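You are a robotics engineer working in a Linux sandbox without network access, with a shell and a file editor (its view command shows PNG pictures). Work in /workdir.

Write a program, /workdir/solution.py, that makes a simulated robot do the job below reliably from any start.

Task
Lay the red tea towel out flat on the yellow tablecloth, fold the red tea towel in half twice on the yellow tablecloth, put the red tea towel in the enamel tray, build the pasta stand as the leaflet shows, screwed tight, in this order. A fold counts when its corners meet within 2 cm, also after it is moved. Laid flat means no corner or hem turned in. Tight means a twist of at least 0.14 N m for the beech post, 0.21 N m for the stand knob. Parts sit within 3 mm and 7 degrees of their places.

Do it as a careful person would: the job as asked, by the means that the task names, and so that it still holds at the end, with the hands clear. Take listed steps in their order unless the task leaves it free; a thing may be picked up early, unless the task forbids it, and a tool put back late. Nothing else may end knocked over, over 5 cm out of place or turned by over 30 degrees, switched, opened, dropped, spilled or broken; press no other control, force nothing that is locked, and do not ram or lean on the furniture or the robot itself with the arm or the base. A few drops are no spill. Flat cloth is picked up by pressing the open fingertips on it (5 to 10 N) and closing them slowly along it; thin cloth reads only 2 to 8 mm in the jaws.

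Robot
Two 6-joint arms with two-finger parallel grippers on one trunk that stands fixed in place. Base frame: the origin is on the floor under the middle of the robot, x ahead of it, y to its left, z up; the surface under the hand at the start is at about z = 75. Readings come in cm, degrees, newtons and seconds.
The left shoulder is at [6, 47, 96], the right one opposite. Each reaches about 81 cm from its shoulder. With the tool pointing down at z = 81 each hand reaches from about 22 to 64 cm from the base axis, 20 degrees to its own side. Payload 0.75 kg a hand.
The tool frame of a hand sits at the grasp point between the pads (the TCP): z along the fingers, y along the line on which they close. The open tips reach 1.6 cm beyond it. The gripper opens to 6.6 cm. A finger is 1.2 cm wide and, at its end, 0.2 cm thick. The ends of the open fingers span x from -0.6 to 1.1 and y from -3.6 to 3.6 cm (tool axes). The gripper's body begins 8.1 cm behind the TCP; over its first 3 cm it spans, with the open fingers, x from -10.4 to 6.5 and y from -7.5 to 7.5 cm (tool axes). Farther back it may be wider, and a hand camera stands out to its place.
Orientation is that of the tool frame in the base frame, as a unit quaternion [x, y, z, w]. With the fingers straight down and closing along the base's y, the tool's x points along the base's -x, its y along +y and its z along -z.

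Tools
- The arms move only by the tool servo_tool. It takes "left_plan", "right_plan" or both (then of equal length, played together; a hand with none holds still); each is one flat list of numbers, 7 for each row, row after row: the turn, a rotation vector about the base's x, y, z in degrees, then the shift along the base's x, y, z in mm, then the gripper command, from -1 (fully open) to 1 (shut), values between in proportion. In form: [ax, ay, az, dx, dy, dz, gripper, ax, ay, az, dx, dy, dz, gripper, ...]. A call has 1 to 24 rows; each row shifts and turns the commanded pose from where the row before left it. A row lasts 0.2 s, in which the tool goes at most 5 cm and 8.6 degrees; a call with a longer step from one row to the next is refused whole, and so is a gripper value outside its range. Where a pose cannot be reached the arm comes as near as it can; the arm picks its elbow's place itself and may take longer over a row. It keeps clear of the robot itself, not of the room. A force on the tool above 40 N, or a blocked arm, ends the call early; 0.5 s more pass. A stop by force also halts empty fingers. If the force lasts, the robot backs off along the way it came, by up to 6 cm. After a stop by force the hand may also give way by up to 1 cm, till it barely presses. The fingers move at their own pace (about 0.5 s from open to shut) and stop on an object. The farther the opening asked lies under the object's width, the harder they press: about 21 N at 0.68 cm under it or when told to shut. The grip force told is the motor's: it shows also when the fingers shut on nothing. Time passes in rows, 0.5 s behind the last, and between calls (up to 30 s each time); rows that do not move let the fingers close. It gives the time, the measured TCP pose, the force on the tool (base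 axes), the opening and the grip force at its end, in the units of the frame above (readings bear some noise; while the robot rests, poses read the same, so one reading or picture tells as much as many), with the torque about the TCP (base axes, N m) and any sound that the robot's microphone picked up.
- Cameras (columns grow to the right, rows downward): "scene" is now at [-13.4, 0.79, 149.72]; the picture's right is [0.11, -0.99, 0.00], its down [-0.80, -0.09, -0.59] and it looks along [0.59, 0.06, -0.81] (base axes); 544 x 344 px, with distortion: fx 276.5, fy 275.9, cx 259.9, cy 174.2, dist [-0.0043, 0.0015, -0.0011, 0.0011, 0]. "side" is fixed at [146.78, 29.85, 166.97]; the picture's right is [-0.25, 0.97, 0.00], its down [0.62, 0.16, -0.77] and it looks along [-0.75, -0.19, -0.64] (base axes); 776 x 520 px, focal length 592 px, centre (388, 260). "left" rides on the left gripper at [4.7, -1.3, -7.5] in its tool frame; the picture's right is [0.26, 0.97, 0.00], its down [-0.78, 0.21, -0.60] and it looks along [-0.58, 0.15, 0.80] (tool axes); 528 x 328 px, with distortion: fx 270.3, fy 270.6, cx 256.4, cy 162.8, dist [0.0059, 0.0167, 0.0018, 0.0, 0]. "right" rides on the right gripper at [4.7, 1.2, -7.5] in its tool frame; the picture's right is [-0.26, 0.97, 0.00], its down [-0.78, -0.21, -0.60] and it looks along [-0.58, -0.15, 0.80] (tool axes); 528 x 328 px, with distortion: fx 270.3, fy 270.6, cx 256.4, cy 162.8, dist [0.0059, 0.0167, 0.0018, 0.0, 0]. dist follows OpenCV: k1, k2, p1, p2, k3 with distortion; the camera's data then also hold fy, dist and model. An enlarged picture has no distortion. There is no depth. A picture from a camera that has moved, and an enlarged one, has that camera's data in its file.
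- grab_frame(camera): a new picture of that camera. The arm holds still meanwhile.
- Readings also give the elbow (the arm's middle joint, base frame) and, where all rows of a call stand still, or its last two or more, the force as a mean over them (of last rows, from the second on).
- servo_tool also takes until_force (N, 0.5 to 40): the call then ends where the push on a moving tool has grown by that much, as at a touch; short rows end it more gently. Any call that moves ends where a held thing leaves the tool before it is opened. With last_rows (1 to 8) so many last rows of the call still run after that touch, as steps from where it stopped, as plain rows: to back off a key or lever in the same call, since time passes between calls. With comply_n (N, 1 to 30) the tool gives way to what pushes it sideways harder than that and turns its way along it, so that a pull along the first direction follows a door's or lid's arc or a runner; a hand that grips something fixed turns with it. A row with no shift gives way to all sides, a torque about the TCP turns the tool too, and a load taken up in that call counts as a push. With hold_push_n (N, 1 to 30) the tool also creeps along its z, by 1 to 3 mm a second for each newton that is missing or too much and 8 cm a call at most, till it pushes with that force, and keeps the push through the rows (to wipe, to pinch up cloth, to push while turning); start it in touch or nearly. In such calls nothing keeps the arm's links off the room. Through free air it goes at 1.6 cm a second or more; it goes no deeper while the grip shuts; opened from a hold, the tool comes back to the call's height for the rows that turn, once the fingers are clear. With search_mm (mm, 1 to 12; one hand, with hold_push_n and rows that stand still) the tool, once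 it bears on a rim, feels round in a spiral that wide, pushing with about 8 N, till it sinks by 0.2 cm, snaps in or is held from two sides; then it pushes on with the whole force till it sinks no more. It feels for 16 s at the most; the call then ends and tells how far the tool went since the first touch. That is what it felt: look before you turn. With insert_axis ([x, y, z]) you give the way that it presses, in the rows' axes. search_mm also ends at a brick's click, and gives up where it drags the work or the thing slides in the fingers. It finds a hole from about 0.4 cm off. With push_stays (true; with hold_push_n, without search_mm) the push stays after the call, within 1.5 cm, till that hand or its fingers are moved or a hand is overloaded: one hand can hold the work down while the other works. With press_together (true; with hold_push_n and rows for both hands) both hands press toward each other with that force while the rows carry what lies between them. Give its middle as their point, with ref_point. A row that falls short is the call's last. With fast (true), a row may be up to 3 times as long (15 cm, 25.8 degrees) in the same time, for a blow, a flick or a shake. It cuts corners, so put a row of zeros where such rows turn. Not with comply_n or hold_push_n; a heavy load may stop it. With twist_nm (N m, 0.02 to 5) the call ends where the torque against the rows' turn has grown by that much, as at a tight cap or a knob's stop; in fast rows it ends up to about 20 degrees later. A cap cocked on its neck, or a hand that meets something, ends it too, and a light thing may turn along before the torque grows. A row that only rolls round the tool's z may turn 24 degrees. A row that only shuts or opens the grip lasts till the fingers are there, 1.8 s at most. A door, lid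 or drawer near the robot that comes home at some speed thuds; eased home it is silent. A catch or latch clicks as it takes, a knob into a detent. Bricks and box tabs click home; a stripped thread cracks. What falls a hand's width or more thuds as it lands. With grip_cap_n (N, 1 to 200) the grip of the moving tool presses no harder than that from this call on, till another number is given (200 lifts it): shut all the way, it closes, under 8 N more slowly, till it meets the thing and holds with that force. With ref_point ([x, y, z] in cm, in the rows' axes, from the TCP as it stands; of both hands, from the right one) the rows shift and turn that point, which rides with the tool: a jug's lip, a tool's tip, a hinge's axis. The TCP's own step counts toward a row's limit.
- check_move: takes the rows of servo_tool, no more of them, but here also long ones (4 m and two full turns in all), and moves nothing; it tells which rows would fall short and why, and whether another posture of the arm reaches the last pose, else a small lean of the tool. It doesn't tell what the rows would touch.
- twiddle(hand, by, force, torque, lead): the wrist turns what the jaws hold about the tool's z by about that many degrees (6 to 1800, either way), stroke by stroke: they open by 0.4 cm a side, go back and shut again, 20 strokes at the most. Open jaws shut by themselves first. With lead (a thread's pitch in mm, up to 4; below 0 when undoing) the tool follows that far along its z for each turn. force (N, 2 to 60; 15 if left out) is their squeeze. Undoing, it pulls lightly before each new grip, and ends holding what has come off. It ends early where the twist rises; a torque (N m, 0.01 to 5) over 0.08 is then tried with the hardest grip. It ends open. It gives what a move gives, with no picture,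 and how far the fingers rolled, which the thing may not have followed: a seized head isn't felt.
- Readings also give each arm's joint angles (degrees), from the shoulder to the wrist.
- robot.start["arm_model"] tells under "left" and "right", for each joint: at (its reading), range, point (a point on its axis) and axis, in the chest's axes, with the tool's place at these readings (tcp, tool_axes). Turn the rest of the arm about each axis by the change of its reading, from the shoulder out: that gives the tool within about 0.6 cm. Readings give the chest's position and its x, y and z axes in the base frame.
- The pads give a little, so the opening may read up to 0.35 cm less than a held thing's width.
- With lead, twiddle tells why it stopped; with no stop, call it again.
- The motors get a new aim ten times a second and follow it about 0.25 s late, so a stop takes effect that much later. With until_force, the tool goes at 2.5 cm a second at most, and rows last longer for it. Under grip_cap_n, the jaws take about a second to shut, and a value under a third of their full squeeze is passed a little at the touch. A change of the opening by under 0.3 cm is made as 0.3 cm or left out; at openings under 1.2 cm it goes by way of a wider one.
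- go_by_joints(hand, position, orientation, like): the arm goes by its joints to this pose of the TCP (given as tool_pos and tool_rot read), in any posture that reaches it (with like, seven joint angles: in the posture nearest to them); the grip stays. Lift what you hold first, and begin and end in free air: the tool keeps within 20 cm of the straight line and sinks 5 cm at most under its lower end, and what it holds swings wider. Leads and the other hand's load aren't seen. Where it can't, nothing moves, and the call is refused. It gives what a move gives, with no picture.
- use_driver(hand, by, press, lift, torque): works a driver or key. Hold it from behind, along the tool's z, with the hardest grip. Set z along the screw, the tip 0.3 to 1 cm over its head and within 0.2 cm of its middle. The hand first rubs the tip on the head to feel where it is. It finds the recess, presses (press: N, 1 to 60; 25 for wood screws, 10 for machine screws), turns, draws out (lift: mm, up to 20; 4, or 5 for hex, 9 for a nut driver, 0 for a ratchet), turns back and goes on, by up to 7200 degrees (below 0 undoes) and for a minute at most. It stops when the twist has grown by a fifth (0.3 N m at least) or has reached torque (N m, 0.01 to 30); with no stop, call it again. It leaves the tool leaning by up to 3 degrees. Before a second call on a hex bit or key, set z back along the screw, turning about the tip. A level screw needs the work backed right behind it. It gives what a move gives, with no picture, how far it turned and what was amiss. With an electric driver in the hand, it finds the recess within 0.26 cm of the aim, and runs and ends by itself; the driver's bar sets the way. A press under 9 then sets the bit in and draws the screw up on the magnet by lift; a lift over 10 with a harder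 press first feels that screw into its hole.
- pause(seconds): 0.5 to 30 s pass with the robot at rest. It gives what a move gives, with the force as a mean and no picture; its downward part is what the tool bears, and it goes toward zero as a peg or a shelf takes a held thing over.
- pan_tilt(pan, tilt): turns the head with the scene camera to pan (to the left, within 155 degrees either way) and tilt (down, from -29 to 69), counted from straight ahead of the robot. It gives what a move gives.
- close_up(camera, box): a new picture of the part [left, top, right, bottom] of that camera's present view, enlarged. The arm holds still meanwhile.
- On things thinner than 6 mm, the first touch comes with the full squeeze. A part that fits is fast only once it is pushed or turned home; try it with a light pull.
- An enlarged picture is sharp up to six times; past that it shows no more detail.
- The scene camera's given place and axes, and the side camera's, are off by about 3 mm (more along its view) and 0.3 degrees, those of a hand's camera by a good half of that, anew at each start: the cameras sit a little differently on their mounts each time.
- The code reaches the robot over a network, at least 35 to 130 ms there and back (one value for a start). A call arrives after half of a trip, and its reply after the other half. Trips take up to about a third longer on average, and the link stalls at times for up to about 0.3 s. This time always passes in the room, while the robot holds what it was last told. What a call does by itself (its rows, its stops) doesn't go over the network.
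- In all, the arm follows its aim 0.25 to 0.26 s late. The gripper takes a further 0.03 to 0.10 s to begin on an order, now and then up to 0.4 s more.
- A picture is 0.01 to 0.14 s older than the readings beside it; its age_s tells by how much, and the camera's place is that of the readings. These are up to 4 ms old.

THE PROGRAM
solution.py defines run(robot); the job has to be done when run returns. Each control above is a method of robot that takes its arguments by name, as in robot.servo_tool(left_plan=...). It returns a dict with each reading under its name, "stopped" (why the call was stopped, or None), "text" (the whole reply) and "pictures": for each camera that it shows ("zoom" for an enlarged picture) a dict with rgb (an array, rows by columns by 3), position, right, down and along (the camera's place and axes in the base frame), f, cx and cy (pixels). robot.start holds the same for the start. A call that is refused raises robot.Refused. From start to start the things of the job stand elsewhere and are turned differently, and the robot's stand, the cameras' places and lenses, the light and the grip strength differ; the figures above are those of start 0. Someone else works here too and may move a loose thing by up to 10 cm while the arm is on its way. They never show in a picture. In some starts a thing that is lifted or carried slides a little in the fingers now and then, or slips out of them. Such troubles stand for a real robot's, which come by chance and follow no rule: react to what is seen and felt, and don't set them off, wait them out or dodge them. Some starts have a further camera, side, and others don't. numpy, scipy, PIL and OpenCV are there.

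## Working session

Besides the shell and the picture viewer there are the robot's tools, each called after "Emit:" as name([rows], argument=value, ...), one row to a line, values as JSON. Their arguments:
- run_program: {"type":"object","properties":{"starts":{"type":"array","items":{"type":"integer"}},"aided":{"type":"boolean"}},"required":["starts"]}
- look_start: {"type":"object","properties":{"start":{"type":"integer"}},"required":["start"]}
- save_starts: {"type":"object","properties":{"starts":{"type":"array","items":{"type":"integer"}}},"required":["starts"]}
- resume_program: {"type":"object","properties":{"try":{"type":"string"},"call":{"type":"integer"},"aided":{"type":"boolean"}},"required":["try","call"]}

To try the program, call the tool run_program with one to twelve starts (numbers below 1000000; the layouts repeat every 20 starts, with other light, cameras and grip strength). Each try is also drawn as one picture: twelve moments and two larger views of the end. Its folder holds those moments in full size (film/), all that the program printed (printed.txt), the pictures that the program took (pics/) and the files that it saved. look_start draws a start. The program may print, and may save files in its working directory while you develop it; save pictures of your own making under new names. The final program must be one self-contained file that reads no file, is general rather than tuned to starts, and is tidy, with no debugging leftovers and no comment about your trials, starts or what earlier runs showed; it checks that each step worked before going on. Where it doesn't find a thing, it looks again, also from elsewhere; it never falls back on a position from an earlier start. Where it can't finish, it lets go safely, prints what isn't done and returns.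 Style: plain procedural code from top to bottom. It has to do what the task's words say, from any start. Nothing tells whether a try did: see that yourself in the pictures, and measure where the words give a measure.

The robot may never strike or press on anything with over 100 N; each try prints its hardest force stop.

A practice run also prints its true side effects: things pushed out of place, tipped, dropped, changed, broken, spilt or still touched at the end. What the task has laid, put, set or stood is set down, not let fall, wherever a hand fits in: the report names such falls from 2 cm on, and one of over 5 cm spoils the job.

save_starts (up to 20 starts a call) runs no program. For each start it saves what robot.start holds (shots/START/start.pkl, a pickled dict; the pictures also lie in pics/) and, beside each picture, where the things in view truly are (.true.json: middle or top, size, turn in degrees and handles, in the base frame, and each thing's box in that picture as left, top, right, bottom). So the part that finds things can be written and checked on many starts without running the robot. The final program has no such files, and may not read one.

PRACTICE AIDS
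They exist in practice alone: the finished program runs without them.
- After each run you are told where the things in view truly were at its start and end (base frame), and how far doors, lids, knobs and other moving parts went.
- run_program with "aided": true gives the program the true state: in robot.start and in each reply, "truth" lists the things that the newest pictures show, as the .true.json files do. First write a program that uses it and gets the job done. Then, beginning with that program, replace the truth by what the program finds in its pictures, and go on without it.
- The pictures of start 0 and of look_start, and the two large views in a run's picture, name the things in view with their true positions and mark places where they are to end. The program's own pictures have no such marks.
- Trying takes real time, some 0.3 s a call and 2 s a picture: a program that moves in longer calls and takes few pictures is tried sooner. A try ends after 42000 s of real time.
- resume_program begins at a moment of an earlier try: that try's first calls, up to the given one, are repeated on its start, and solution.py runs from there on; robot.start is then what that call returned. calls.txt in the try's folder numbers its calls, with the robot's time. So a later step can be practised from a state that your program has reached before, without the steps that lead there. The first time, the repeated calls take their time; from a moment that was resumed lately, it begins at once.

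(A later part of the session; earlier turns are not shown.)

Emit:
run_program(starts=[130,131,132,133,134,135,136,137,139,160,161,162], aided=true)

```text
start 130: the program ran to its end; ended at 202 s after 113 calls; force stops 0; side effects: none; picture: runs/151_start130/film.png
truly, at the start (base frame, cm): red tea towel middle [44.8, 18.8, 75.9], its own corners [[28.4, 26.0, 75.1], [26.4, 12.9, 75.1], [62.0, 13.3, 75.1], [59.8, 27.6, 75.1]], 52% lying open; yellow tablecloth top [58.6, 11.1, 75.0], turned -90.0 degrees; towel tray top [41.8, 47.4, 75.4], turned -86.0 degrees; marble foot middle [50.1, -1.9, 77.6], turned -90.0 degrees; walnut hub middle [34.6, 0.1, 77.0], turned -90.0 degrees; brass washer middle [49.1, -17.9, 76.9], turned -90.0 degrees; drying rod middle [36.1, -7.4, 77.1], turned -90.0 degrees; drying rod middle [36.1, -11.2, 77.1], turned -90.0 degrees; drying rod middle [36.1, -15.0, 77.1], turned -90.0 degrees; drying rod middle [36.1, -18.8, 77.1], turned -90.0 degrees; drying rod middle [36.1, -22.6, 77.1], turned -90.0 degrees; drying rod middle [36.1, -26.4, 77.1], turned -90.0 degrees; drying rod middle [36.1, -30.2, 77.1], turned -90.0 degrees; drying rod middle [36.1, -34.0, 77.1], turned -90.0 degrees; beech post middle [55.6, -22.8, 77.7], turned 0.0 degrees; stand knob middle [49.1, -25.9, 77.4], turned -90.0 degrees
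truly, at the end (base frame, cm): red tea towel middle [44.8, 18.8, 75.9], its own corners [[28.4, 26.0, 75.1], [26.4, 12.9, 75.1], [62.0, 13.3, 75.1], [59.8, 27.6, 75.1]], 52% lying open; yellow tablecloth top [58.6, 11.1, 75.0], turned -90.0 degrees; towel tray top [41.9, 46.7, 75.4], turned -86.0 degrees; marble foot middle [50.1, -1.9, 77.6], turned -90.0 degrees; walnut hub middle [34.6, 0.1, 77.0], turned -90.0 degrees; brass washer middle [49.1, -17.9, 76.9], turned -90.0 degrees; drying rod middle [36.1, -7.4, 77.1], turned -90.0 degrees; drying rod middle [36.1, -11.2, 77.1], turned -90.0 degrees; drying rod middle [36.1, -15.0, 77.1], turned -90.0 degrees; drying rod middle [36.1, -18.8, 77.1], turned -90.0 degrees; drying rod middle [36.1, -22.6, 77.1], turned -90.0 degrees; drying rod middle [36.1, -26.4, 77.1], turned -90.0 degrees; drying rod middle [36.1, -30.2, 77.1], turned -90.0 degrees; drying rod middle [36.1, -34.0, 77.1], turned -90.0 degrees; beech post middle [55.6, -22.8, 77.7], turned 0.0 degrees; stand knob middle [49.1, -25.9, 77.4], turned -90.0 degrees
Trying again: the tray did not come along.
Trying again: the tray did not come along.
Trying again: the tray did not come along.
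Trying again: the tray did not come along.
The folded towel is in the tray and the pasta stand is built.

start 131: the program ran to its end; ended at 1411 s after 759 calls; force stops 0; side effects: towel tray was pushed out of place; pasta towel is still touched; picture: runs/151_start131/film.png
truly, at the start (base frame, cm): red tea towel middle [43.0, 24.6, 76.1], its own corners [[25.3, 29.0, 75.1], [26.4, 16.0, 75.1], [60.8, 22.0, 75.1], [56.5, 35.7, 75.1]], 48% lying open; yellow tablecloth top [58.6, 16.1, 75.0], turned -90.0 degrees; towel tray top [41.4, 50.8, 75.4], turned -88.0 degrees; marble foot middle [50.1, 3.1, 77.6], turned -90.0 degrees; walnut hub middle [32.1, 5.6, 77.0], turned 169.0 degrees; brass washer middle [49.1, -12.9, 76.9], turned -90.0 degrees; drying rod middle [36.1, -2.4, 77.1], turned -90.0 degrees; drying rod middle [36.1, -6.2, 77.1], turned -90.0 degrees; drying rod middle [36.1, -10.0, 77.1], turned -90.0 degrees; drying rod middle [36.1, -13.8, 77.1], turned -90.0 degrees; drying rod middle [36.1, -17.6, 77.1], turned -90.0 degrees; drying rod middle [36.1, -21.4, 77.1], turned -90.0 degrees; drying rod middle [36.1, -25.2, 77.1], turned -90.0 degrees; drying rod middle [36.1, -29.0, 77.1], turned -90.0 degrees; beech post middle [55.6, -17.8, 77.7], turned 0.0 degrees; stand knob middle [49.1, -20.9, 77.4], turned -90.0 degrees
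truly, at the end (base frame, cm): red tea towel middle [21.0, 21.6, 104.4], its own corners [[15.2, 23.4, 83.4], [21.4, 17.3, 94.8], [17.9, 19.1, 125.1], [18.7, 15.1, 98.5]], 12% lying open; yellow tablecloth top [58.6, 16.1, 75.0], turned -90.0 degrees; towel tray top [53.6, 61.8, 75.4], turned -2.0 degrees; marble foot middle [50.1, 3.1, 77.6], turned -90.0 degrees; walnut hub middle [38.4, 3.2, 77.0], turned 175.0 degrees; brass washer middle [49.1, -12.9, 76.9], turned -90.0 degrees; drying rod middle [36.1, -2.4, 77.1], turned -90.0 degrees; drying rod middle [36.1, -6.2, 77.1], turned -90.0 degrees; drying rod middle [36.1, -10.0, 77.1], turned -90.0 degrees; drying rod middle [36.1, -13.8, 77.1], turned -90.0 degrees; drying rod middle [36.1, -17.6, 77.1], turned -90.0 degrees; drying rod middle [36.1, -21.4, 77.1], turned -90.0 degrees; drying rod middle [36.1, -25.2, 77.1], turned -90.0 degrees; drying rod middle [36.1, -29.0, 77.1], turned -90.0 degrees; beech post middle [55.6, -17.8, 77.7], turned 0.0 degrees; stand knob middle [49.1, -20.9, 77.4], turned -90.0 degrees
Trying again: the towel does not lie flat.
Trying again: the left arm does not reach [55.0, 29.0, 96.0].
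Trying again: the left arm does not reach [55.0, 29.0, 96.0].
Trying again: the hand did not get hold of the towel's corners.
Trying again: the hand did not get hold of the towel's corners.
Trying again: the tray did not come along.
Trying again: no corner of the towel came free.
Trying again: the towel does not lie flat.
Trying again: the towel does not lie flat.
Trying again: the towel does not lie flat.
Trying again: the towel does not lie flat.
CRASH time limit

start 132: the program ran to its end; ended at 1305 s after 674 calls; force stops 0; side effects: none; picture: runs/151_start132/film.png
truly, at the start (base frame, cm): red tea towel middle [41.4, 25.3, 75.9], its own corners [[23.9, 29.8, 75.1], [24.5, 16.4, 75.1], [59.3, 22.5, 75.1], [54.8, 36.4, 75.1]], 51% lying open; yellow tablecloth top [58.6, 16.1, 75.0], turned -90.0 degrees; towel tray top [39.7, 45.4, 75.4], turned -90.0 degrees; marble foot middle [50.1, 3.1, 77.6], turned -90.0 degrees; walnut hub middle [34.6, 5.1, 77.0], turned -90.0 degrees; brass washer middle [49.1, -12.9, 76.9], turned -90.0 degrees; drying rod middle [36.1, -2.4, 77.1], turned -90.0 degrees; drying rod middle [36.1, -6.2, 77.1], turned -90.0 degrees; drying rod middle [36.1, -10.0, 77.1], turned -90.0 degrees; drying rod middle [36.1, -13.8, 77.1], turned -90.0 degrees; drying rod middle [36.1, -17.6, 77.1], turned -90.0 degrees; drying rod middle [36.1, -21.4, 77.1], turned -90.0 degrees; drying rod middle [36.1, -25.2, 77.1], turned -90.0 degrees; drying rod middle [36.1, -29.0, 77.1], turned -90.0 degrees; beech post middle [55.6, -17.8, 77.7], turned 0.0 degrees; stand knob middle [49.1, -20.9, 77.4], turned -90.0 degrees
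truly, at the end (base frame, cm): red tea towel middle [39.6, 25.0, 75.6], its own corners [[54.8, 28.3, 75.3], [55.7, 15.6, 75.1], [22.3, 12.8, 75.6], [21.8, 27.2, 75.1]], 68% lying open; yellow tablecloth top [58.6, 16.1, 75.0], turned -90.0 degrees; towel tray top [39.9, 44.7, 75.4], turned -90.0 degrees; marble foot middle [50.1, 3.1, 77.6], turned -90.0 degrees; walnut hub middle [34.6, 5.1, 77.0], turned -90.0 degrees; brass washer middle [49.1, -12.9, 76.9], turned -90.0 degrees; drying rod middle [37.7, -2.4, 77.1], turned -90.0 degrees; drying rod middle [36.1, -6.2, 77.1], turned -90.0 degrees; drying rod middle [36.1, -10.0, 77.1], turned -90.0 degrees; drying rod middle [36.1, -13.8, 77.1], turned -90.0 degrees; drying rod middle [36.1, -17.6, 77.1], turned -90.0 degrees; drying rod middle [36.1, -21.4, 77.1], turned -90.0 degrees; drying rod middle [36.1, -25.2, 77.1], turned -90.0 degrees; drying rod middle [36.1, -29.0, 77.1], turned -90.0 degrees; beech post middle [55.6, -17.8, 77.7], turned 0.0 degrees; stand knob middle [49.1, -20.9, 77.4], turned -90.0 degrees
Trying again: the towel does not lie flat.
Trying again: the left arm does not reach [55.0, 28.0, 96.0].
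Trying again: the left arm does not reach [55.0, 28.0, 96.0].
Trying again: the towel does not lie flat.
Trying again: the towel does not lie flat.
Trying again: the towel does not lie flat.
Trying again: the towel does not lie flat.
Trying again: the towel does not lie flat.
Trying again: the towel does not lie flat.
The folded towel is in the tray and the pasta stand is built.

start 133: the program ran to its end; ended at 1244 s after 606 calls; force stops 0; side effects: towel tray was pushed out of place; pasta towel is still touched; picture: runs/151_start133/film.png
truly, at the start (base frame, cm): red tea towel middle [41.7, 27.0, 76.1], its own corners [[24.7, 33.5, 75.1], [24.1, 20.6, 75.1], [59.2, 22.1, 75.1], [56.5, 36.4, 75.1]], 49% lying open; yellow tablecloth top [58.6, 16.1, 75.0], turned -90.0 degrees; towel tray top [40.6, 49.4, 75.4], turned -82.0 degrees; marble foot middle [50.1, 3.1, 77.6], turned -90.0 degrees; walnut hub middle [34.6, 5.1, 77.0], turned -90.0 degrees; brass washer middle [49.1, -12.9, 76.9], turned -90.0 degrees; drying rod middle [36.1, -2.4, 77.1], turned -90.0 degrees; drying rod middle [36.1, -6.2, 77.1], turned -90.0 degrees; drying rod middle [36.1, -10.0, 77.1], turned -90.0 degrees; drying rod middle [36.1, -13.8, 77.1], turned -90.0 degrees; drying rod middle [36.1, -17.6, 77.1], turned -90.0 degrees; drying rod middle [36.1, -21.4, 77.1], turned -90.0 degrees; drying rod middle [36.1, -25.2, 77.1], turned -90.0 degrees; drying rod middle [36.1, -29.0, 77.1], turned -90.0 degrees; beech post middle [55.6, -17.8, 77.7], turned 0.0 degrees; stand knob middle [49.1, -20.9, 77.4], turned -90.0 degrees
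truly, at the end (base frame, cm): red tea towel middle [33.2, 36.9, 75.9], its own corners [[35.0, 14.9, 75.6], [23.8, 26.3, 75.1], [39.5, 56.8, 76.9], [22.1, 41.1, 75.1]], 48% lying open; yellow tablecloth top [58.6, 16.1, 75.0], turned -90.0 degrees; towel tray top [53.4, 61.8, 75.4], turned -2.0 degrees; marble foot middle [50.1, 3.1, 77.6], turned -90.0 degrees; walnut hub middle [34.6, 5.1, 77.0], turned -90.0 degrees; brass washer middle [49.1, -12.9, 76.9], turned -90.0 degrees; drying rod middle [36.1, -2.4, 77.1], turned -90.0 degrees; drying rod middle [36.1, -6.2, 77.1], turned -90.0 degrees; drying rod middle [36.1, -10.0, 77.1], turned -90.0 degrees; drying rod middle [36.1, -13.8, 77.1], turned -90.0 degrees; drying rod middle [36.1, -17.6, 77.1], turned -90.0 degrees; drying rod middle [36.1, -21.4, 77.1], turned -90.0 degrees; drying rod middle [36.1, -25.2, 77.1], turned -90.0 degrees; drying rod middle [36.1, -29.0, 77.1], turned -90.0 degrees; beech post middle [55.6, -17.8, 77.7], turned 0.0 degrees; stand knob middle [49.1, -20.9, 77.4], turned -90.0 degrees
Trying again: the towel does not lie flat.
Trying again: the left arm does not reach [55.0, 28.0, 97.0].
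Trying again: the left arm does not reach [55.0, 28.0, 97.0].
Trying again: no corner of the towel came free.
Trying again: no corner of the towel came free.
Trying again: the towel does not lie flat.
Trying again: the right arm does not reach [32.0, 18.0, 78.0].
Trying again: the towel slipped from a hand.
CRASH time limit

start 134: the program ran to its end; ended at 200 s after 113 calls; force stops 0; side effects: none; picture: runs/151_start134/film.png
truly, at the start (base frame, cm): red tea towel middle [43.2, 25.0, 76.0], its own corners [[26.9, 33.0, 75.1], [24.8, 19.8, 75.1], [60.1, 18.1, 75.1], [58.8, 32.9, 75.1]], 51% lying open; yellow tablecloth top [58.6, 16.1, 75.0], turned -90.0 degrees; towel tray top [36.7, 45.5, 75.4], turned -89.0 degrees; marble foot middle [50.1, 3.1, 77.6], turned -90.0 degrees; walnut hub middle [34.6, 5.1, 77.0], turned -90.0 degrees; brass washer middle [49.1, -12.9, 76.9], turned -90.0 degrees; drying rod middle [36.1, -2.4, 77.1], turned -90.0 degrees; drying rod middle [36.1, -6.2, 77.1], turned -90.0 degrees; drying rod middle [36.1, -10.0, 77.1], turned -90.0 degrees; drying rod middle [36.1, -13.8, 77.1], turned -90.0 degrees; drying rod middle [36.1, -17.6, 77.1], turned -90.0 degrees; drying rod middle [36.1, -21.4, 77.1], turned -90.0 degrees; drying rod middle [36.1, -25.2, 77.1], turned -90.0 degrees; drying rod middle [36.1, -29.0, 77.1], turned -90.0 degrees; beech post middle [55.6, -17.8, 77.7], turned 0.0 degrees; stand knob middle [49.1, -20.9, 77.4], turned -90.0 degrees
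truly, at the end (base frame, cm): red tea towel middle [43.2, 25.0, 76.0], its own corners [[27.3, 32.2, 75.1], [24.8, 19.8, 75.1], [60.1, 18.1, 75.1], [58.8, 32.9, 75.1]], 51% lying open; yellow tablecloth top [58.6, 16.1, 75.0], turned -90.0 degrees; towel tray top [36.3, 45.4, 75.4], turned -89.0 degrees; marble foot middle [50.1, 3.1, 77.6], turned -90.0 degrees; walnut hub middle [34.6, 5.1, 77.0], turned -90.0 degrees; brass washer middle [49.1, -12.9, 76.9], turned -90.0 degrees; drying rod middle [36.1, -2.4, 77.1], turned -90.0 degrees; drying rod middle [36.1, -6.2, 77.1], turned -90.0 degrees; drying rod middle [36.1, -10.0, 77.1], turned -90.0 degrees; drying rod middle [36.1, -13.8, 77.1], turned -90.0 degrees; drying rod middle [36.1, -17.6, 77.1], turned -90.0 degrees; drying rod middle [36.1, -21.4, 77.1], turned -90.0 degrees; drying rod middle [36.1, -25.2, 77.1], turned -90.0 degrees; drying rod middle [36.1, -29.0, 77.1], turned -90.0 degrees; beech post middle [55.6, -17.8, 77.7], turned 0.0 degrees; stand knob middle [49.1, -20.9, 77.4], turned -90.0 degrees
Trying again: the tray did not come along.
Trying again: the tray did not come along.
Trying again: the tray did not come along.
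Trying again: the tray did not come along.
The folded towel is in the tray and the pasta stand is built.

start 135: the program ran to its end; ended at 1258 s after 664 calls; force stops 0; side effects: towel tray was pushed out of place; pasta towel is still touched; picture: runs/151_start135/film.png
truly, at the start (base frame, cm): red tea towel middle [42.2, 25.4, 75.9], its own corners [[24.9, 30.6, 75.1], [24.9, 17.2, 75.1], [59.9, 22.0, 75.1], [56.0, 35.9, 75.1]], 51% lying open; yellow tablecloth top [58.6, 16.1, 75.0], turned -90.0 degrees; towel tray top [37.7, 53.9, 75.4], turned -94.0 degrees; marble foot middle [50.1, 3.1, 77.6], turned -90.0 degrees; walnut hub middle [34.6, 5.1, 77.0], turned -90.0 degrees; brass washer middle [49.1, -12.9, 76.9], turned -90.0 degrees; drying rod middle [36.1, -2.4, 77.1], turned -90.0 degrees; drying rod middle [36.1, -6.2, 77.1], turned -90.0 degrees; drying rod middle [36.1, -10.0, 77.1], turned -90.0 degrees; drying rod middle [36.1, -13.8, 77.1], turned -90.0 degrees; drying rod middle [36.1, -17.6, 77.1], turned -90.0 degrees; drying rod middle [36.1, -21.4, 77.1], turned -90.0 degrees; drying rod middle [36.1, -25.2, 77.1], turned -90.0 degrees; drying rod middle [36.1, -29.0, 77.1], turned -90.0 degrees; beech post middle [55.6, -17.8, 77.7], turned 0.0 degrees; stand knob middle [49.1, -20.9, 77.4], turned -90.0 degrees
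truly, at the end (base frame, cm): red tea towel middle [52.1, 22.6, 76.1], its own corners [[32.4, 16.0, 76.3], [40.8, 23.1, 75.1], [62.4, 31.6, 76.2], [53.1, 26.1, 75.7]], 38% lying open; yellow tablecloth top [58.6, 16.1, 75.0], turned -90.0 degrees; towel tray top [53.6, 62.0, 75.4], turned -3.0 degrees; marble foot middle [50.9, 2.3, 77.6], turned -91.0 degrees; walnut hub middle [36.0, 4.6, 77.0], turned -89.0 degrees; brass washer middle [49.7, -13.6, 76.9], turned -91.0 degrees; drying rod middle [36.8, -3.1, 77.1], turned -91.0 degrees; drying rod middle [36.7, -6.9, 77.1], turned -91.0 degrees; drying rod middle [36.7, -10.6, 77.1], turned -91.0 degrees; drying rod middle [36.7, -14.4, 77.1], turned -91.0 degrees; drying rod middle [36.6, -18.2, 77.1], turned -91.0 degrees; drying rod middle [36.6, -22.0, 77.1], turned -91.0 degrees; drying rod middle [36.5, -25.8, 77.1], turned -91.0 degrees; drying rod middle [36.5, -29.6, 77.1], turned -91.0 degrees; beech post middle [56.1, -18.6, 77.7], turned -1.0 degrees; stand knob middle [49.6, -21.6, 77.4], turned -91.0 degrees
Trying again: the towel does not lie flat.
Trying again: the towel does not lie flat.
Trying again: the towel does not lie flat.
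Trying again: no corner of the towel came free.
Trying again: no corner of the towel came free.
CRASH time limit

start 136: the program ran to its end; ended at 998 s after 521 calls; force stops 0; side effects: none; picture: runs/151_start136/film.png
truly, at the start (base frame, cm): red tea towel middle [42.5, 25.7, 76.1], its own corners [[25.9, 33.3, 75.1], [24.6, 20.5, 75.1], [59.5, 19.3, 75.1], [58.1, 34.0, 75.1]], 48% lying open; yellow tablecloth top [58.6, 16.1, 75.0], turned -90.0 degrees; towel tray top [38.9, 52.1, 75.4], turned -83.0 degrees; marble foot middle [50.1, 3.1, 77.6], turned -90.0 degrees; walnut hub middle [34.6, 5.1, 77.0], turned -90.0 degrees; brass washer middle [49.1, -12.9, 76.9], turned -90.0 degrees; drying rod middle [36.1, -2.4, 77.1], turned -90.0 degrees; drying rod middle [36.1, -6.2, 77.1], turned -90.0 degrees; drying rod middle [36.1, -10.0, 77.1], turned -90.0 degrees; drying rod middle [36.1, -13.8, 77.1], turned -90.0 degrees; drying rod middle [36.1, -17.6, 77.1], turned -90.0 degrees; drying rod middle [36.1, -21.4, 77.1], turned -90.0 degrees; drying rod middle [36.1, -25.2, 77.1], turned -90.0 degrees; drying rod middle [36.1, -29.0, 77.1], turned -90.0 degrees; beech post middle [55.6, -17.8, 77.7], turned 0.0 degrees; stand knob middle [49.1, -20.9, 77.4], turned -90.0 degrees
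truly, at the end (base frame, cm): red tea towel middle [26.0, 24.8, 70.0], its own corners [[40.1, 38.0, 75.7], [39.9, 12.7, 75.1], [20.4, 11.2, 56.9], [21.4, 36.5, 56.8]], 53% lying open; yellow tablecloth top [58.6, 16.1, 75.0], turned -90.0 degrees; towel tray top [40.0, 51.4, 75.4], turned -83.0 degrees; marble foot middle [50.1, 3.1, 77.6], turned -90.0 degrees; walnut hub middle [34.6, 5.1, 77.0], turned -90.0 degrees; brass washer middle [49.1, -12.9, 76.9], turned -90.0 degrees; drying rod middle [36.1, -2.5, 77.1], turned -90.0 degrees; drying rod middle [36.1, -6.3, 77.1], turned -90.0 degrees; drying rod middle [36.1, -10.1, 77.1], turned -90.0 degrees; drying rod middle [36.1, -13.9, 77.1], turned -90.0 degrees; drying rod middle [36.1, -17.7, 77.1], turned -90.0 degrees; drying rod middle [36.1, -21.5, 77.1], turned -90.0 degrees; drying rod middle [36.1, -25.3, 77.1], turned -90.0 degrees; drying rod middle [36.1, -29.1, 77.1], turned -90.0 degrees; beech post middle [55.6, -17.8, 77.7], turned 0.0 degrees; stand knob middle [49.1, -20.9, 77.4], turned -90.0 degrees
Trying again: the towel does not lie flat.
Trying again: the left arm does not reach [56.0, 29.0, 96.0].
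Trying again: the left arm does not reach [56.0, 29.0, 96.0].
Trying again: no corner of the towel came free.
Trying again: a hand did not get hold of the towel.
Trying again: the towel does not lie evenly.
The folded towel is in the tray and the pasta stand is built.

start 137: the program ran to its end; ended at 200 s after 113 calls; force stops 0; side effects: none; picture: runs/151_start137/film.png
truly, at the start (base frame, cm): red tea towel middle [39.3, 22.4, 76.1], its own corners [[22.5, 29.3, 75.1], [21.6, 16.4, 75.1], [56.5, 17.0, 75.1], [54.3, 31.4, 75.1]], 48% lying open; yellow tablecloth top [58.6, 11.1, 75.0], turned -90.0 degrees; towel tray top [41.0, 42.7, 75.4], turned -98.0 degrees; marble foot middle [50.1, -1.9, 77.6], turned -90.0 degrees; walnut hub middle [34.6, 0.1, 77.0], turned -90.0 degrees; brass washer middle [49.1, -17.9, 76.9], turned -90.0 degrees; drying rod middle [36.1, -7.4, 77.1], turned -90.0 degrees; drying rod middle [36.1, -11.2, 77.1], turned -90.0 degrees; drying rod middle [36.1, -15.0, 77.1], turned -90.0 degrees; drying rod middle [36.1, -18.8, 77.1], turned -90.0 degrees; drying rod middle [36.1, -22.6, 77.1], turned -90.0 degrees; drying rod middle [36.1, -26.4, 77.1], turned -90.0 degrees; drying rod middle [36.1, -30.2, 77.1], turned -90.0 degrees; drying rod middle [36.1, -34.0, 77.1], turned -90.0 degrees; beech post middle [55.6, -22.8, 77.7], turned 0.0 degrees; stand knob middle [49.1, -25.9, 77.4], turned -90.0 degrees
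truly, at the end (base frame, cm): red tea towel middle [39.3, 22.4, 76.1], its own corners [[22.5, 29.3, 75.1], [21.6, 16.4, 75.1], [56.5, 17.0, 75.1], [54.3, 31.4, 75.1]], 48% lying open; yellow tablecloth top [58.6, 11.1, 75.0], turned -90.0 degrees; towel tray top [40.8, 42.5, 75.4], turned -98.0 degrees; marble foot middle [50.1, -1.9, 77.6], turned -90.0 degrees; walnut hub middle [34.6, 0.1, 77.0], turned -90.0 degrees; brass washer middle [49.1, -17.9, 76.9], turned -90.0 degrees; drying rod middle [36.1, -7.4, 77.1], turned -90.0 degrees; drying rod middle [36.1, -11.2, 77.1], turned -90.0 degrees; drying rod middle [36.1, -15.0, 77.1], turned -90.0 degrees; drying rod middle [36.1, -18.8, 77.1], turned -90.0 degrees; drying rod middle [36.1, -22.6, 77.1], turned -90.0 degrees; drying rod middle [36.1, -26.4, 77.1], turned -90.0 degrees; drying rod middle [36.1, -30.2, 77.1], turned -90.0 degrees; drying rod middle [36.1, -34.0, 77.1], turned -90.0 degrees; beech post middle [55.6, -22.8, 77.7], turned 0.0 degrees; stand knob middle [49.1, -25.9, 77.4], turned -90.0 degrees
Trying again: the tray did not come along.
Trying again: the tray did not come along.
Trying again: the tray did not come along.
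Trying again: the tray did not come along.
The folded towel is in the tray and the pasta stand is built.

start 139: the program ran to its end; ended at 203 s after 113 calls; force stops 0; side effects: none; picture: runs/151_start139/film.png
truly, at the start (base frame, cm): red tea towel middle [48.0, 27.8, 75.9], its own corners [[31.6, 34.6, 75.1], [30.0, 21.4, 75.1], [65.4, 22.4, 75.1], [63.0, 36.9, 75.1]], 52% lying open; yellow tablecloth top [58.6, 16.1, 75.0], turned -90.0 degrees; towel tray top [38.4, 53.4, 75.4], turned -83.0 degrees; marble foot middle [50.1, 3.1, 77.6], turned -90.0 degrees; walnut hub middle [34.6, 5.1, 77.0], turned -90.0 degrees; brass washer middle [49.1, -12.9, 76.9], turned -90.0 degrees; drying rod middle [36.1, -2.4, 77.1], turned -90.0 degrees; drying rod middle [36.1, -6.2, 77.1], turned -90.0 degrees; drying rod middle [36.1, -10.0, 77.1], turned -90.0 degrees; drying rod middle [36.1, -13.8, 77.1], turned -90.0 degrees; drying rod middle [36.1, -17.6, 77.1], turned -90.0 degrees; drying rod middle [36.1, -21.4, 77.1], turned -90.0 degrees; drying rod middle [36.1, -25.2, 77.1], turned -90.0 degrees; drying rod middle [36.1, -29.0, 77.1], turned -90.0 degrees; beech post middle [55.6, -17.8, 77.7], turned 0.0 degrees; stand knob middle [49.1, -20.9, 77.4], turned -90.0 degrees
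truly, at the end (base frame, cm): red tea towel middle [48.0, 27.8, 75.9], its own corners [[31.6, 34.6, 75.1], [30.0, 21.4, 75.1], [65.4, 22.4, 75.1], [63.0, 36.9, 75.1]], 52% lying open; yellow tablecloth top [58.6, 16.1, 75.0], turned -90.0 degrees; towel tray top [37.8, 53.0, 75.4], turned -83.0 degrees; marble foot middle [50.1, 3.1, 77.6], turned -90.0 degrees; walnut hub middle [34.6, 5.1, 77.0], turned -90.0 degrees; brass washer middle [49.1, -12.9, 76.9], turned -90.0 degrees; drying rod middle [36.1, -2.4, 77.1], turned -90.0 degrees; drying rod middle [36.1, -6.2, 77.1], turned -90.0 degrees; drying rod middle [36.1, -10.0, 77.1], turned -90.0 degrees; drying rod middle [36.1, -13.8, 77.1], turned -90.0 degrees; drying rod middle [36.1, -17.6, 77.1], turned -90.0 degrees; drying rod middle [36.1, -21.4, 77.1], turned -90.0 degrees; drying rod middle [36.1, -25.2, 77.1], turned -90.0 degrees; drying rod middle [36.1, -29.0, 77.1], turned -90.0 degrees; beech post middle [55.6, -17.8, 77.7], turned 0.0 degrees; stand knob middle [49.1, -20.9, 77.4], turned -90.0 degrees
Trying again: the tray did not come along.
Trying again: the tray did not come along.
Trying again: the tray did not come along.
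Trying again: the tray did not come along.
The folded towel is in the tray and the pasta stand is built.

start 160: the program ran to its end; ended at 1253 s after 615 calls; force stops 0; side effects: towel tray was pushed out of place; pasta towel is still touched; picture: runs/151_start160/film.png
truly, at the start (base frame, cm): red tea towel middle [46.5, 27.3, 76.0], its own corners [[29.7, 34.5, 75.1], [28.4, 21.3, 75.1], [63.8, 21.8, 75.1], [61.5, 36.3, 75.1]], 51% lying open; yellow tablecloth top [58.6, 16.1, 75.0], turned -90.0 degrees; towel tray top [39.6, 48.6, 75.4], turned -75.0 degrees; marble foot middle [50.1, 3.1, 77.6], turned -90.0 degrees; walnut hub middle [34.6, 5.1, 77.0], turned -90.0 degrees; brass washer middle [49.1, -12.9, 76.9], turned -90.0 degrees; drying rod middle [36.1, -2.4, 77.1], turned -90.0 degrees; drying rod middle [36.1, -6.2, 77.1], turned -90.0 degrees; drying rod middle [36.1, -10.0, 77.1], turned -90.0 degrees; drying rod middle [36.1, -13.8, 77.1], turned -90.0 degrees; drying rod middle [36.1, -17.6, 77.1], turned -90.0 degrees; drying rod middle [36.1, -21.4, 77.1], turned -90.0 degrees; drying rod middle [36.1, -25.3, 77.1], turned -90.0 degrees; drying rod middle [36.1, -29.0, 77.1], turned -90.0 degrees; beech post middle [55.6, -17.8, 77.7], turned 0.0 degrees; stand knob middle [49.1, -20.9, 77.4], turned -90.0 degrees
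truly, at the end (base frame, cm): red tea towel middle [51.1, 25.7, 75.8], its own corners [[36.4, 22.0, 77.2], [40.1, 33.9, 76.6], [67.5, 30.0, 76.6], [48.0, 17.4, 75.5]], 43% lying open; yellow tablecloth top [58.6, 16.1, 75.0], turned -90.0 degrees; towel tray top [53.7, 61.9, 75.4], turned -3.0 degrees; marble foot middle [50.1, 3.1, 77.6], turned -90.0 degrees; walnut hub middle [34.2, 3.3, 77.0], turned -96.0 degrees; brass washer middle [49.1, -12.9, 76.9], turned -90.0 degrees; drying rod middle [36.1, -2.4, 77.1], turned -90.0 degrees; drying rod middle [36.1, -6.2, 77.1], turned -90.0 degrees; drying rod middle [36.1, -10.0, 77.1], turned -90.0 degrees; drying rod middle [36.1, -13.8, 77.1], turned -90.0 degrees; drying rod middle [36.1, -17.6, 77.1], turned -90.0 degrees; drying rod middle [36.1, -21.4, 77.1], turned -90.0 degrees; drying rod middle [36.1, -25.2, 77.1], turned -90.0 degrees; drying rod middle [36.1, -29.0, 77.1], turned -90.0 degrees; beech post middle [55.6, -17.8, 77.7], turned 0.0 degrees; stand knob middle [49.1, -20.9, 77.4], turned -90.0 degrees
Trying again: the left arm does not reach [55.0, 28.0, 96.0].
Trying again: the left arm does not reach [55.0, 28.0, 96.0].
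Trying again: no corner of the towel came free.
Trying again: a hand did not get hold of the towel.
Trying again: no corner of the towel came free.
Trying again: no corner of the towel came free.
CRASH time limit

start 161: the program ran to its end; ended at 176 s after 93 calls; force stops 0; side effects: towel tray was pushed out of place; picture: runs/151_start161/film.png
truly, at the start (base frame, cm): red tea towel middle [44.4, 25.1, 75.9], its own corners [[26.8, 29.2, 75.1], [27.8, 15.8, 75.1], [62.3, 22.8, 75.1], [57.6, 36.5, 75.1]], 52% lying open; yellow tablecloth top [58.6, 16.1, 75.0], turned -90.0 degrees; towel tray top [38.9, 52.2, 75.4], turned -88.0 degrees; marble foot middle [50.1, 3.1, 77.6], turned -90.0 degrees; walnut hub middle [34.6, 5.1, 77.0], turned -90.0 degrees; brass washer middle [49.1, -12.9, 76.9], turned -90.0 degrees; drying rod middle [36.1, -2.4, 77.1], turned -90.0 degrees; drying rod middle [36.1, -6.2, 77.1], turned -90.0 degrees; drying rod middle [36.1, -10.0, 77.1], turned -90.0 degrees; drying rod middle [36.1, -13.8, 77.1], turned -90.0 degrees; drying rod middle [36.1, -17.6, 77.1], turned -90.0 degrees; drying rod middle [36.1, -21.4, 77.1], turned -90.0 degrees; drying rod middle [36.1, -25.2, 77.1], turned -90.0 degrees; drying rod middle [36.1, -29.0, 77.1], turned -90.0 degrees; beech post middle [55.6, -17.8, 77.7], turned 0.0 degrees; stand knob middle [49.1, -20.9, 77.4], turned -90.0 degrees
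truly, at the end (base frame, cm): red tea towel middle [44.4, 25.1, 75.9], its own corners [[26.8, 29.2, 75.1], [27.8, 15.8, 75.1], [62.3, 22.8, 75.1], [57.6, 36.5, 75.1]], 52% lying open; yellow tablecloth top [58.6, 16.1, 75.0], turned -90.0 degrees; towel tray top [53.3, 59.6, 75.4], turned -14.0 degrees; marble foot middle [50.1, 3.1, 77.6], turned -90.0 degrees; walnut hub middle [34.6, 5.1, 77.0], turned -90.0 degrees; brass washer middle [49.1, -12.9, 76.9], turned -90.0 degrees; drying rod middle [36.1, -2.4, 77.1], turned -90.0 degrees; drying rod middle [36.1, -6.2, 77.1], turned -90.0 degrees; drying rod middle [36.1, -10.0, 77.1], turned -90.0 degrees; drying rod middle [36.1, -13.8, 77.1], turned -90.0 degrees; drying rod middle [36.1, -17.6, 77.1], turned -90.0 degrees; drying rod middle [36.1, -21.4, 77.1], turned -90.0 degrees; drying rod middle [36.1, -25.2, 77.1], turned -90.0 degrees; drying rod middle [36.1, -29.0, 77.1], turned -90.0 degrees; beech post middle [55.6, -17.8, 77.7], turned 0.0 degrees; stand knob middle [49.1, -20.9, 77.4], turned -90.0 degrees
Trying again: the tray did not come along.
Trying again: the tray has been moved.
Trying again: the tray has been moved.
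Trying again: the tray has been moved.
Trying again: the tray has been moved.
Trying again: the tray has been moved.
Gave up laying the towel flat, folding it twice and putting it in the tray, because the tray has been moved.
Not done: laying the towel flat, folding it twice and putting it in the tray.

start 162: the program ran to its end; ended at 177 s after 93 calls; force stops 0; side effects: towel tray was pushed out of place; picture: runs/151_start162/film.png
truly, at the start (base frame, cm): red tea towel middle [39.4, 23.3, 76.2], its own corners [[22.1, 29.7, 75.1], [22.0, 16.5, 75.1], [56.8, 18.7, 75.1], [54.0, 33.0, 75.1]], 48% lying open; yellow tablecloth top [58.6, 16.1, 75.0], turned -90.0 degrees; towel tray top [41.1, 51.1, 75.4], turned -90.0 degrees; marble foot middle [50.1, 3.1, 77.6], turned -90.0 degrees; walnut hub middle [34.6, 5.1, 77.0], turned -90.0 degrees; brass washer middle [49.1, -12.9, 76.9], turned -90.0 degrees; drying rod middle [36.1, -2.4, 77.1], turned -90.0 degrees; drying rod middle [36.1, -6.2, 77.1], turned -90.0 degrees; drying rod middle [36.1, -10.0, 77.1], turned -90.0 degrees; drying rod middle [36.1, -13.8, 77.1], turned -90.0 degrees; drying rod middle [36.1, -17.6, 77.1], turned -90.0 degrees; drying rod middle [36.1, -21.4, 77.1], turned -90.0 degrees; drying rod middle [36.1, -25.2, 77.1], turned -90.0 degrees; drying rod middle [36.1, -29.0, 77.1], turned -90.0 degrees; beech post middle [55.6, -17.8, 77.7], turned 0.0 degrees; stand knob middle [49.1, -20.9, 77.4], turned -90.0 degrees
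truly, at the end (base frame, cm): red tea towel middle [39.4, 23.3, 76.2], its own corners [[22.1, 29.7, 75.1], [22.0, 16.5, 75.1], [56.8, 18.7, 75.1], [54.0, 33.0, 75.1]], 48% lying open; yellow tablecloth top [58.6, 16.1, 75.0], turned -90.0 degrees; towel tray top [53.8, 58.7, 75.4], turned -17.0 degrees; marble foot middle [50.1, 3.1, 77.6], turned -90.0 degrees; walnut hub middle [34.6, 5.1, 77.0], turned -90.0 degrees; brass washer middle [49.1, -12.9, 76.9], turned -90.0 degrees; drying rod middle [36.1, -2.4, 77.1], turned -90.0 degrees; drying rod middle [36.1, -6.2, 77.1], turned -90.0 degrees; drying rod middle [36.1, -10.0, 77.1], turned -90.0 degrees; drying rod middle [36.1, -13.8, 77.1], turned -90.0 degrees; drying rod middle [36.1, -17.6, 77.1], turned -90.0 degrees; drying rod middle [36.1, -21.4, 77.1], turned -90.0 degrees; drying rod middle [36.1, -25.2, 77.1], turned -90.0 degrees; drying rod middle [36.1, -29.0, 77.1], turned -90.0 degrees; beech post middle [55.6, -17.8, 77.7], turned 0.0 degrees; stand knob middle [49.1, -20.9, 77.4], turned -90.0 degrees
Trying again: the tray did not come along.
Trying again: the tray has been moved.
Trying again: the tray has been moved.
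Trying again: the tray has been moved.
Trying again: the tray has been moved.
Trying again: the tray has been moved.
Gave up laying the towel flat, folding it twice and putting it in the tray, because the tray has been moved.
Not done: laying the towel flat, folding it twice and putting it in the tray.
```

```bash
cd /workdir; for s in 130 134 137 139 161 162; do echo $s; grep -E "\] (tray|vacated|rim)|stopped" runs/151_start$s/log.txt | head -9 | cut -c1-100 | sed 's/np.float64//; s/array//' | tr '\n' ' '; echo; done; for s in 131 132 133 135 136 160; do echo == $s; grep -E "VARIANT|OVERLAP|EVEN|PASS|checkpoint (flat|fold|in)|SWING|overhang|CLAMPED|HANGS|CARRIED|ERR IN" runs/151_start$s/log.txt | cut -c1-170; done
```

```text
130
[92#49 122] rim [0.04, 0.251, 0.254] [92#49 122] tray (([41.23, 46.53, 75.  ]), (4.236389636993408)) [95#51 125] vacated 0.0 [110#58 143] rim [0.04, 0.129, 0.144] [110#58 143] tray (([53.36, 66.03, 75.  ]), (86.83878326416016)) [110#59 145] rim [0.04, 0.132, 0.143] [110#59 145] tray (([53.21, 66.18, 75.  ]), (88.03878326416016)) [114#61 148] vacated 0.0 [124#67 161] rim [0.04, 0.247, 0.248] 
134
[94#49 133] rim [0.04, 0.24, 0.047] [94#49 133] tray (([36.6 , 45.95, 75.  ]), (0.8)) [97#51 136] vacated 0.0 [112#58 156] rim [0.04, 0.149, 0.149] [112#58 156] tray (([54.45, 69.  , 75.  ]), (82.26923065185547)) [112#59 157] rim [0.04, 0.149, 0.149] [112#59 157] tray (([54.41, 68.89, 75.  ]), (82.34668273925782)) [115#61 160] vacated 1.0 [125#67 171] rim [0.04, 0.23, 0.23] 
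137
[92#49 131] rim [0.04, 0.239, 0.049] [92#49 131] tray (([41.  , 42.33, 75.  ]), (-8.365882873535156)) [95#51 133] vacated 0.0 [110#58 154] rim [0.04, 0.134, 0.135] [110#58 154] tray (([54.03, 65.34, 75.  ]), (87.73154907226562)) [110#59 156] rim [0.04, 0.135, 0.136] [110#59 156] tray (([54.03, 65.34, 75.  ]), (87.13154907226563)) [114#61 159] vacated 0.0 [124#67 171] rim [0.04, 0.251, 0.252] 
139
[94#49 131] rim [0.04, 0.257, 0.258] [94#49 131] tray (([37.5 , 53.38, 75.  ]), (7.125019073486328)) [96#51 134] vacated 0.0 [111#58 153] rim [0.04, 0.17, 0.175] [111#58 153] tray (([52.73, 71.05, 75.  ]), (88.63775939941407)) [111#59 154] rim [0.04, 0.171, 0.175] [111#59 154] tray (([52.78, 71.05, 75.  ]), (88.43775939941406)) [116#61 158] vacated 0.0 [127#67 171] rim [0.04, 0.24, 0.236] 
161
[96#49 134] rim [0.04, 0.232, 0.235] [96#49 134] tray (([39.42, 52.93, 75.  ]), (1.9749319553375244)) [98#51 137] vacated 0.0 [113#58 155] rim [0.04, 0.127, 0.128] [113#58 155] tray (([56.16, 68.99, 75.  ]), (75.5248794555664)) [113#59 156] rim [0.04, 0.127, 0.128] [113#59 156] tray (([56.16, 69.  , 75.  ]), (75.47119140625)) [116#61 159] vacated 15.92 [119#63 163] rim [0.04, 0.129, 0.131] 
162
[94#49 130] rim [0.04, 0.263, 0.261] [94#49 130] tray (([40.75, 50.3 , 75.  ]), (-0.6)) [97#51 133] vacated 0.0 [111#58 153] rim [0.04, 0.109, 0.117] [111#58 153] tray (([54.66, 68.62, 75.  ]), (85.8854476928711)) [111#59 154] rim [0.04, 0.109, 0.117] [111#59 154] tray (([54.66, 68.62, 75.  ]), (85.8854476928711)) [115#61 157] vacated 23.32 [119#63 161] rim [0.04, 0.126, 0.102] 
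== 131
[97#48 133] VARIANT 12
[243#135 424] checkpoint flat
[308#173 546] SWING [13.63 13.81] edge [0.95 0.51] excess [0.39 1.11] along [4.32 4.57]
[317#176 566] SWING [15.42 15.64] edge [-0.02  0.08] excess [-1.13 -0.28] along [3.76 3.3 ]
[326#179 584] SWING [14.05 15.06] edge [-0.32  0.05] excess [-0.04  0.63] along [5.28 3.98]
[337#184 610] SWING [13.89 15.63] edge [-0.03  0.04] excess [-0.59 -0.22] along [5.15 3.21]
[372#203 670] checkpoint fold1
[401#218 718] OVERLAP 1 short -0.3 over -0.0 in [ 1.6 -0.1] side [0.4 0.6] z [0.2 0.3] W1.7
[416#226 731] OVERLAP 1 short -0.3 over -0.0 in [ 1.5 -0.2] side [0.4 0.6] z [0.2 0.3] W1.7
[416#226 731] EVEN (3, 0, 1) True
[424#232 738] OVERLAP 1 short  0.0 over -0.2 in [0.7 0.3] side [-0.7 -0.7] z [0.1 0.8] W0.8
[436#240 753] OVERLAP 1 short -0.0 over -0.3 in [0.7 0.3] side [-0.5 -0.6] z [0.1 0.8] W0.8
[436#240 753] EVEN (2, 1, 1) True
[529#298 930] SWING [8.24 8.24] edge [-0.13 -0.33] excess [-1.7   1.05] along [5.87 5.8 ]
[534#300 948] SWING [6.81 8.67] edge [-0.22  0.02] excess [-1.53  1.19] along [7.3  5.42]
[540#302 968] SWING [5.6  9.24] edge [-0.4  0.1] excess [-1.46  0.52] along [8.82 4.77]
[546#304 992] SWING [5.   9.26] edge [0.19 0.13] excess [-1.92  0.08] along [8.8  4.61]
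[568#314 1043] checkpoint fold2
[575#319 1051] OVERLAP 2 short  0.1 over  0.3 in [2.5 3.2 0.4 4.7] side [ 2.4  0.1  0.2 -0.8] z [0.1 0.1 0.3 1. ] W4.5
[597#329 1067] OVERLAP 2 short  3.1 over  1.2 in [2.5 3.2 0.4 4.7] side [ 2.4  0.1  0.2 -0.8] z [0.1 0.1 0.3 1. ] W4.5
[620#342 1096] OVERLAP 2 short  2.2 over  1.0 in [ 2.4  2.7 -0.1  3.1] side [ 2.4  0.1  0.2 -0.6] z [0.1 0.1 0.1 1. ] W3.4
[644#355 1124] OVERLAP 2 short  2.2 over  1.9 in [ 2.7  2.8 -0.1  3. ] side [ 1.9 -0.3 -0.2 -1.1] z [0.1 0.1 0.2 1.2] W3.5
[666#368 1148] OVERLAP 2 short  2.5 over  2.2 in [3.  3.  0.1 3.2] side [ 2.  -0.2  0.2 -1.1] z [0.3 0.3 0.1 1.4] W3.6
[690#381 1174] OVERLAP 2 short  2.8 over  2.1 in [3.3 3.1 0.2 3.3] side [ 2.3  0.   0.5 -0.9] z [0.3 0.3 0.1 1.8] W3.8
[690#381 1174] EVEN (3, 2, 2) False
[699#387 1182] overhang 76.3 tip [21.85 31.24 75.  ] yaw 104.72 [ 3.37 48.18  0.  ]
[725#399 1254] overhang 76.3 tip [22.83 77.12 75.  ] yaw 68.7 [5.96 4.64 0.  ]
[740#408 1288] overhang 76.3 tip [25.07 81.1  75.  ] yaw 100.2 [ 0.51 -1.27  0.  ]
[763#423 1309] overhang 76.3 tip [24.18 79.48 75.  ] yaw 108.04 [ 0.8  -0.37  0.  ]
[776#431 1331] overhang 76.3 tip [24.89 81.07 75.  ] yaw 100.76 [ 0.64 -1.29  0.  ]
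[797#444 1353] overhang 76.3 tip [23.99 79.54 75.  ] yaw 107.37 [ 1.04 -0.37  0.  ]
[809#452 1372] overhang 76.3 tip [23.23 80.93 75.  ] yaw 105.32 [ 1.94 -1.57  0.  ]
[824#461 1385] PASS failed the hand did not get hold of the towel's corners
[824#461 1385]    ERR PASS W5.4 01:2.1(-1.6,-0.6,1.2) 03:4.2(-3.0,-2.8,-0.7) 02:3.5(0.4,-1.4,3.2)
== 132
[98#49 127] VARIANT 8
[277#157 495] checkpoint flat
[338#196 608] SWING [13.63 13.81] edge [0.34 0.25] excess [-0.47  0.04] along [4.92 4.8 ]
[373#214 664] checkpoint fold1
[401#229 704] OVERLAP 1 short  0.0 over  0.1 in [ 0.4 -0.2] side [0.6 0.5] z [0.1 0.6] W0.8
[416#237 716] OVERLAP 1 short -0.0 over  0.0 in [ 0.4 -0.2] side [0.6 0.4] z [0.1 0.6] W0.8
[416#237 716] EVEN (3, 0, 1) True
[419#241 720] PASS failed the left arm does not reach [55.0, 28.0, 96.0]
[419#241 720]    ERR PASS W0.9 01:0.8(0.4,-0.5,-0.5) 32:0.9(0.4,-0.3,-0.7)
[1287#664 2673] PASS failed the towel does not lie flat
== 133
[96#48 120] VARIANT 12
[246#137 431] checkpoint flat
[309#176 543] SWING [13.63 13.81] edge [-0.03  0.68] excess [0.18 0.46] along [5.49 4.34]
[331#186 585] checkpoint fold1
[360#201 628] OVERLAP 1 short -0.0 over -0.1 in [ 0. -0.] side [0.3 0.4] z [0.2 0.4] W0.2
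[375#209 640] OVERLAP 1 short -0.0 over -0.1 in [ 0. -0.] side [0.3 0.4] z [0.2 0.4] W0.2
[375#209 640] EVEN (3, 0, 1) True
[378#213 643] PASS failed the left arm does not reach [55.0, 28.0, 97.0]
[378#213 643]    ERR PASS W1.1 01:0.2(-0.1,-0.1,-0.2) 32:1.1(-0.3,1.0,-0.4)
== 135
[94#47 121] VARIANT 12
[345#199 645] checkpoint flat
[402#235 752] SWING [13.63 13.81] edge [-0.46  0.19] excess [0.55 0.96] along [5.84 4.9 ]
[410#238 775] SWING [14.01 15.22] edge [-0.12  0.07] excess [-0.11  0.61] along [5.18 3.64]
[419#241 798] SWING [13.9  15.91] edge [-0.11  0.17] excess [-0.67 -0.64] along [5.1  3.01]
[429#244 823] SWING [13.04 15.14] edge [ 0.03 -0.05] excess [0.23 0.41] along [6.   3.74]
[463#263 879] checkpoint fold1
[490#278 930] OVERLAP 1 short -0.0 over -0.2 in [0.9 0.7] side [0.9 0.7] z [1.4 2.1] W0.8
[504#286 946] OVERLAP 1 short -0.1 over -0.2 in [0.3 0.3] side [0.5 0.3] z [1.  1.3] W0.3
[504#286 946] EVEN (3, 0, 1) True
[512#290 952] OVERLAP 1 short  0.2 over -0.0 in [-0.   0.5] side [-0.3  0.2] z [0.1 0.9] W1.1
[523#298 970] OVERLAP 1 short  0.0 over -0.1 in [-0.1  0.3] side [-0.3  0.2] z [0.1 0.7] W0.9
[523#298 970] EVEN (2, 1, 1) True
[585#339 1099] SWING [8.24 8.24] edge [-0.82  0.07] excess [0.16 0.27] along [6.62 5.55]
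[607#349 1149] checkpoint fold2
[614#354 1155] OVERLAP 2 short  0.9 over  0.2 in [0.5 0.6 0.3 1.7] side [ 0.2  0.4  0.9 -0.6] z [1.  1.1 1.3 1.7] W2.1
[634#364 1178] OVERLAP 2 short  0.9 over  0.2 in [0.5 0.6 0.3 1.4] side [ 0.1  0.4  0.9 -0.7] z [0.9 0.9 1.2 1.4] W1.9
[634#364 1178] EVEN (3, 2, 2) True
[642#370 1186] overhang 76.5 tip [27.67 32.55 75.  ] yaw 85.71 [-0.55 48.59  0.  ]
[666#381 1240] overhang 76.5 tip [29.79 81.82 75.  ] yaw 62.94 [-0.13  0.29  0.  ]
[680#392 1275]    ERR CLAMPED W5.8 01:4.9(1.2,-3.8,-2.9) 03:5.8(0.4,-4.8,-3.2) 02:5.3(1.7,-3.9,-3.2)
[685#394 1293]    ERR HANGS W6.0 01:5.0(-0.1,-0.4,-5.0) 03:6.0(-1.1,-0.5,-5.9) 02:5.3(0.3,0.0,-5.3)
[694#398 1317]    ERR CARRIED W6.0 01:5.0(-0.1,-0.3,-5.0) 03:6.0(-1.0,-0.8,-5.9) 02:5.4(0.2,0.3,-5.4)
[698#400 1331]    ERR CARRIED W6.1 01:5.1(0.0,-0.5,-5.1) 03:6.1(-0.8,-1.1,-5.9) 02:5.4(0.3,0.1,-5.4)
[702#402 1345]    ERR CARRIED W5.9 01:5.0(0.5,-0.3,-5.0) 03:5.9(-0.2,-0.9,-5.8) 02:5.4(0.9,0.2,-5.3)
[705#405 1357]    ERR IN W5.0 01:4.3(1.9,-1.9,-3.4) 03:5.0(0.3,-2.3,-4.4) 02:4.3(2.0,-1.3,-3.6)
[705#405 1357] checkpoint in
[728#421 1403] OVERLAP 2 short  1.1 over -2.7 in [2.5 0.6 0.5 2.1] side [ 2.2  0.2  0.9 -0.2] z [0.1 3.5 3.7 4.4] W4.9
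[739#429 1433] OVERLAP 2 short  1.2 over -0.1 in [3.1 0.1 0.  1.4] side [ 2.7  0.1  0.8 -0.1] z [0.1 0.1 0.6 0.3] W4.0
[754#442 1474] OVERLAP 2 short  1.0 over -0.1 in [ 3.1 -0.  -0.   1.1] side [ 2.9  0.2  1.  -0.1] z [0.1 0.2 1.  1.1] W4.1
[754#442 1474] EVEN (2, 1, 2, 0.4) True
[756#445 1477] PASS ok
[756#445 1477]    ERR PASS W4.1 01:4.1(-2.9,-2.9,-0.1) 03:3.7(-3.1,-1.8,-1.0) 02:3.8(-2.1,-3.0,-0.9)
== 136
[92#48 127] VARIANT 8
[235#135 420] checkpoint flat
[316#181 559] SWING [13.63 13.81] edge [-0.86  0.4 ] excess [0.67 0.67] along [6.1  4.55]
[326#184 580] SWING [13.77 15.32] edge [-0.15  0.43] excess [0.22 0.25] along [5.49 3.16]
[360#202 639] checkpoint fold1
[388#217 678] OVERLAP 1 short  0.1 over -0.2 in [1.7 1.4] side [1.4 1.3] z [1.4 2.1] W0.8
[402#225 697] OVERLAP 1 short  0.0 over -0.3 in [1.  0.7] side [0.5 0.9] z [0.9 0.9] W0.5
[402#225 697] EVEN (3, 0, 1) True
[406#229 701] PASS failed the left arm does not reach [56.0, 29.0, 96.0]
[406#229 701]    ERR PASS W1.1 01:0.5(-0.2,-0.5,0.0) 32:1.1(-0.8,0.7,0.2)
[935#479 2007] checkpoint flatb
[982#511 2096] PASS failed the towel does not lie evenly
== 160
[92#48 122] VARIANT 8
[177#98 287] checkpoint flat
[239#134 411] SWING [13.63 13.81] edge [0.06 0.67] excess [-0.03  0.01] along [5.3  4.56]
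[261#144 458] checkpoint fold1
[289#159 503] OVERLAP 1 short -0.1 over -0.1 in [0.4 0. ] side [1.  0.7] z [0.1 0.4] W0.5
[303#167 515] OVERLAP 1 short -0.1 over -0.1 in [0.4 0. ] side [1.  0.7] z [0.1 0.4] W0.5
[303#167 515] EVEN (3, 0, 1) True
[306#171 518] PASS failed the left arm does not reach [55.0, 28.0, 96.0]
[306#171 518]    ERR PASS W1.2 01:0.5(0.4,-0.2,-0.3) 32:1.2(0.1,0.4,-1.1)
```

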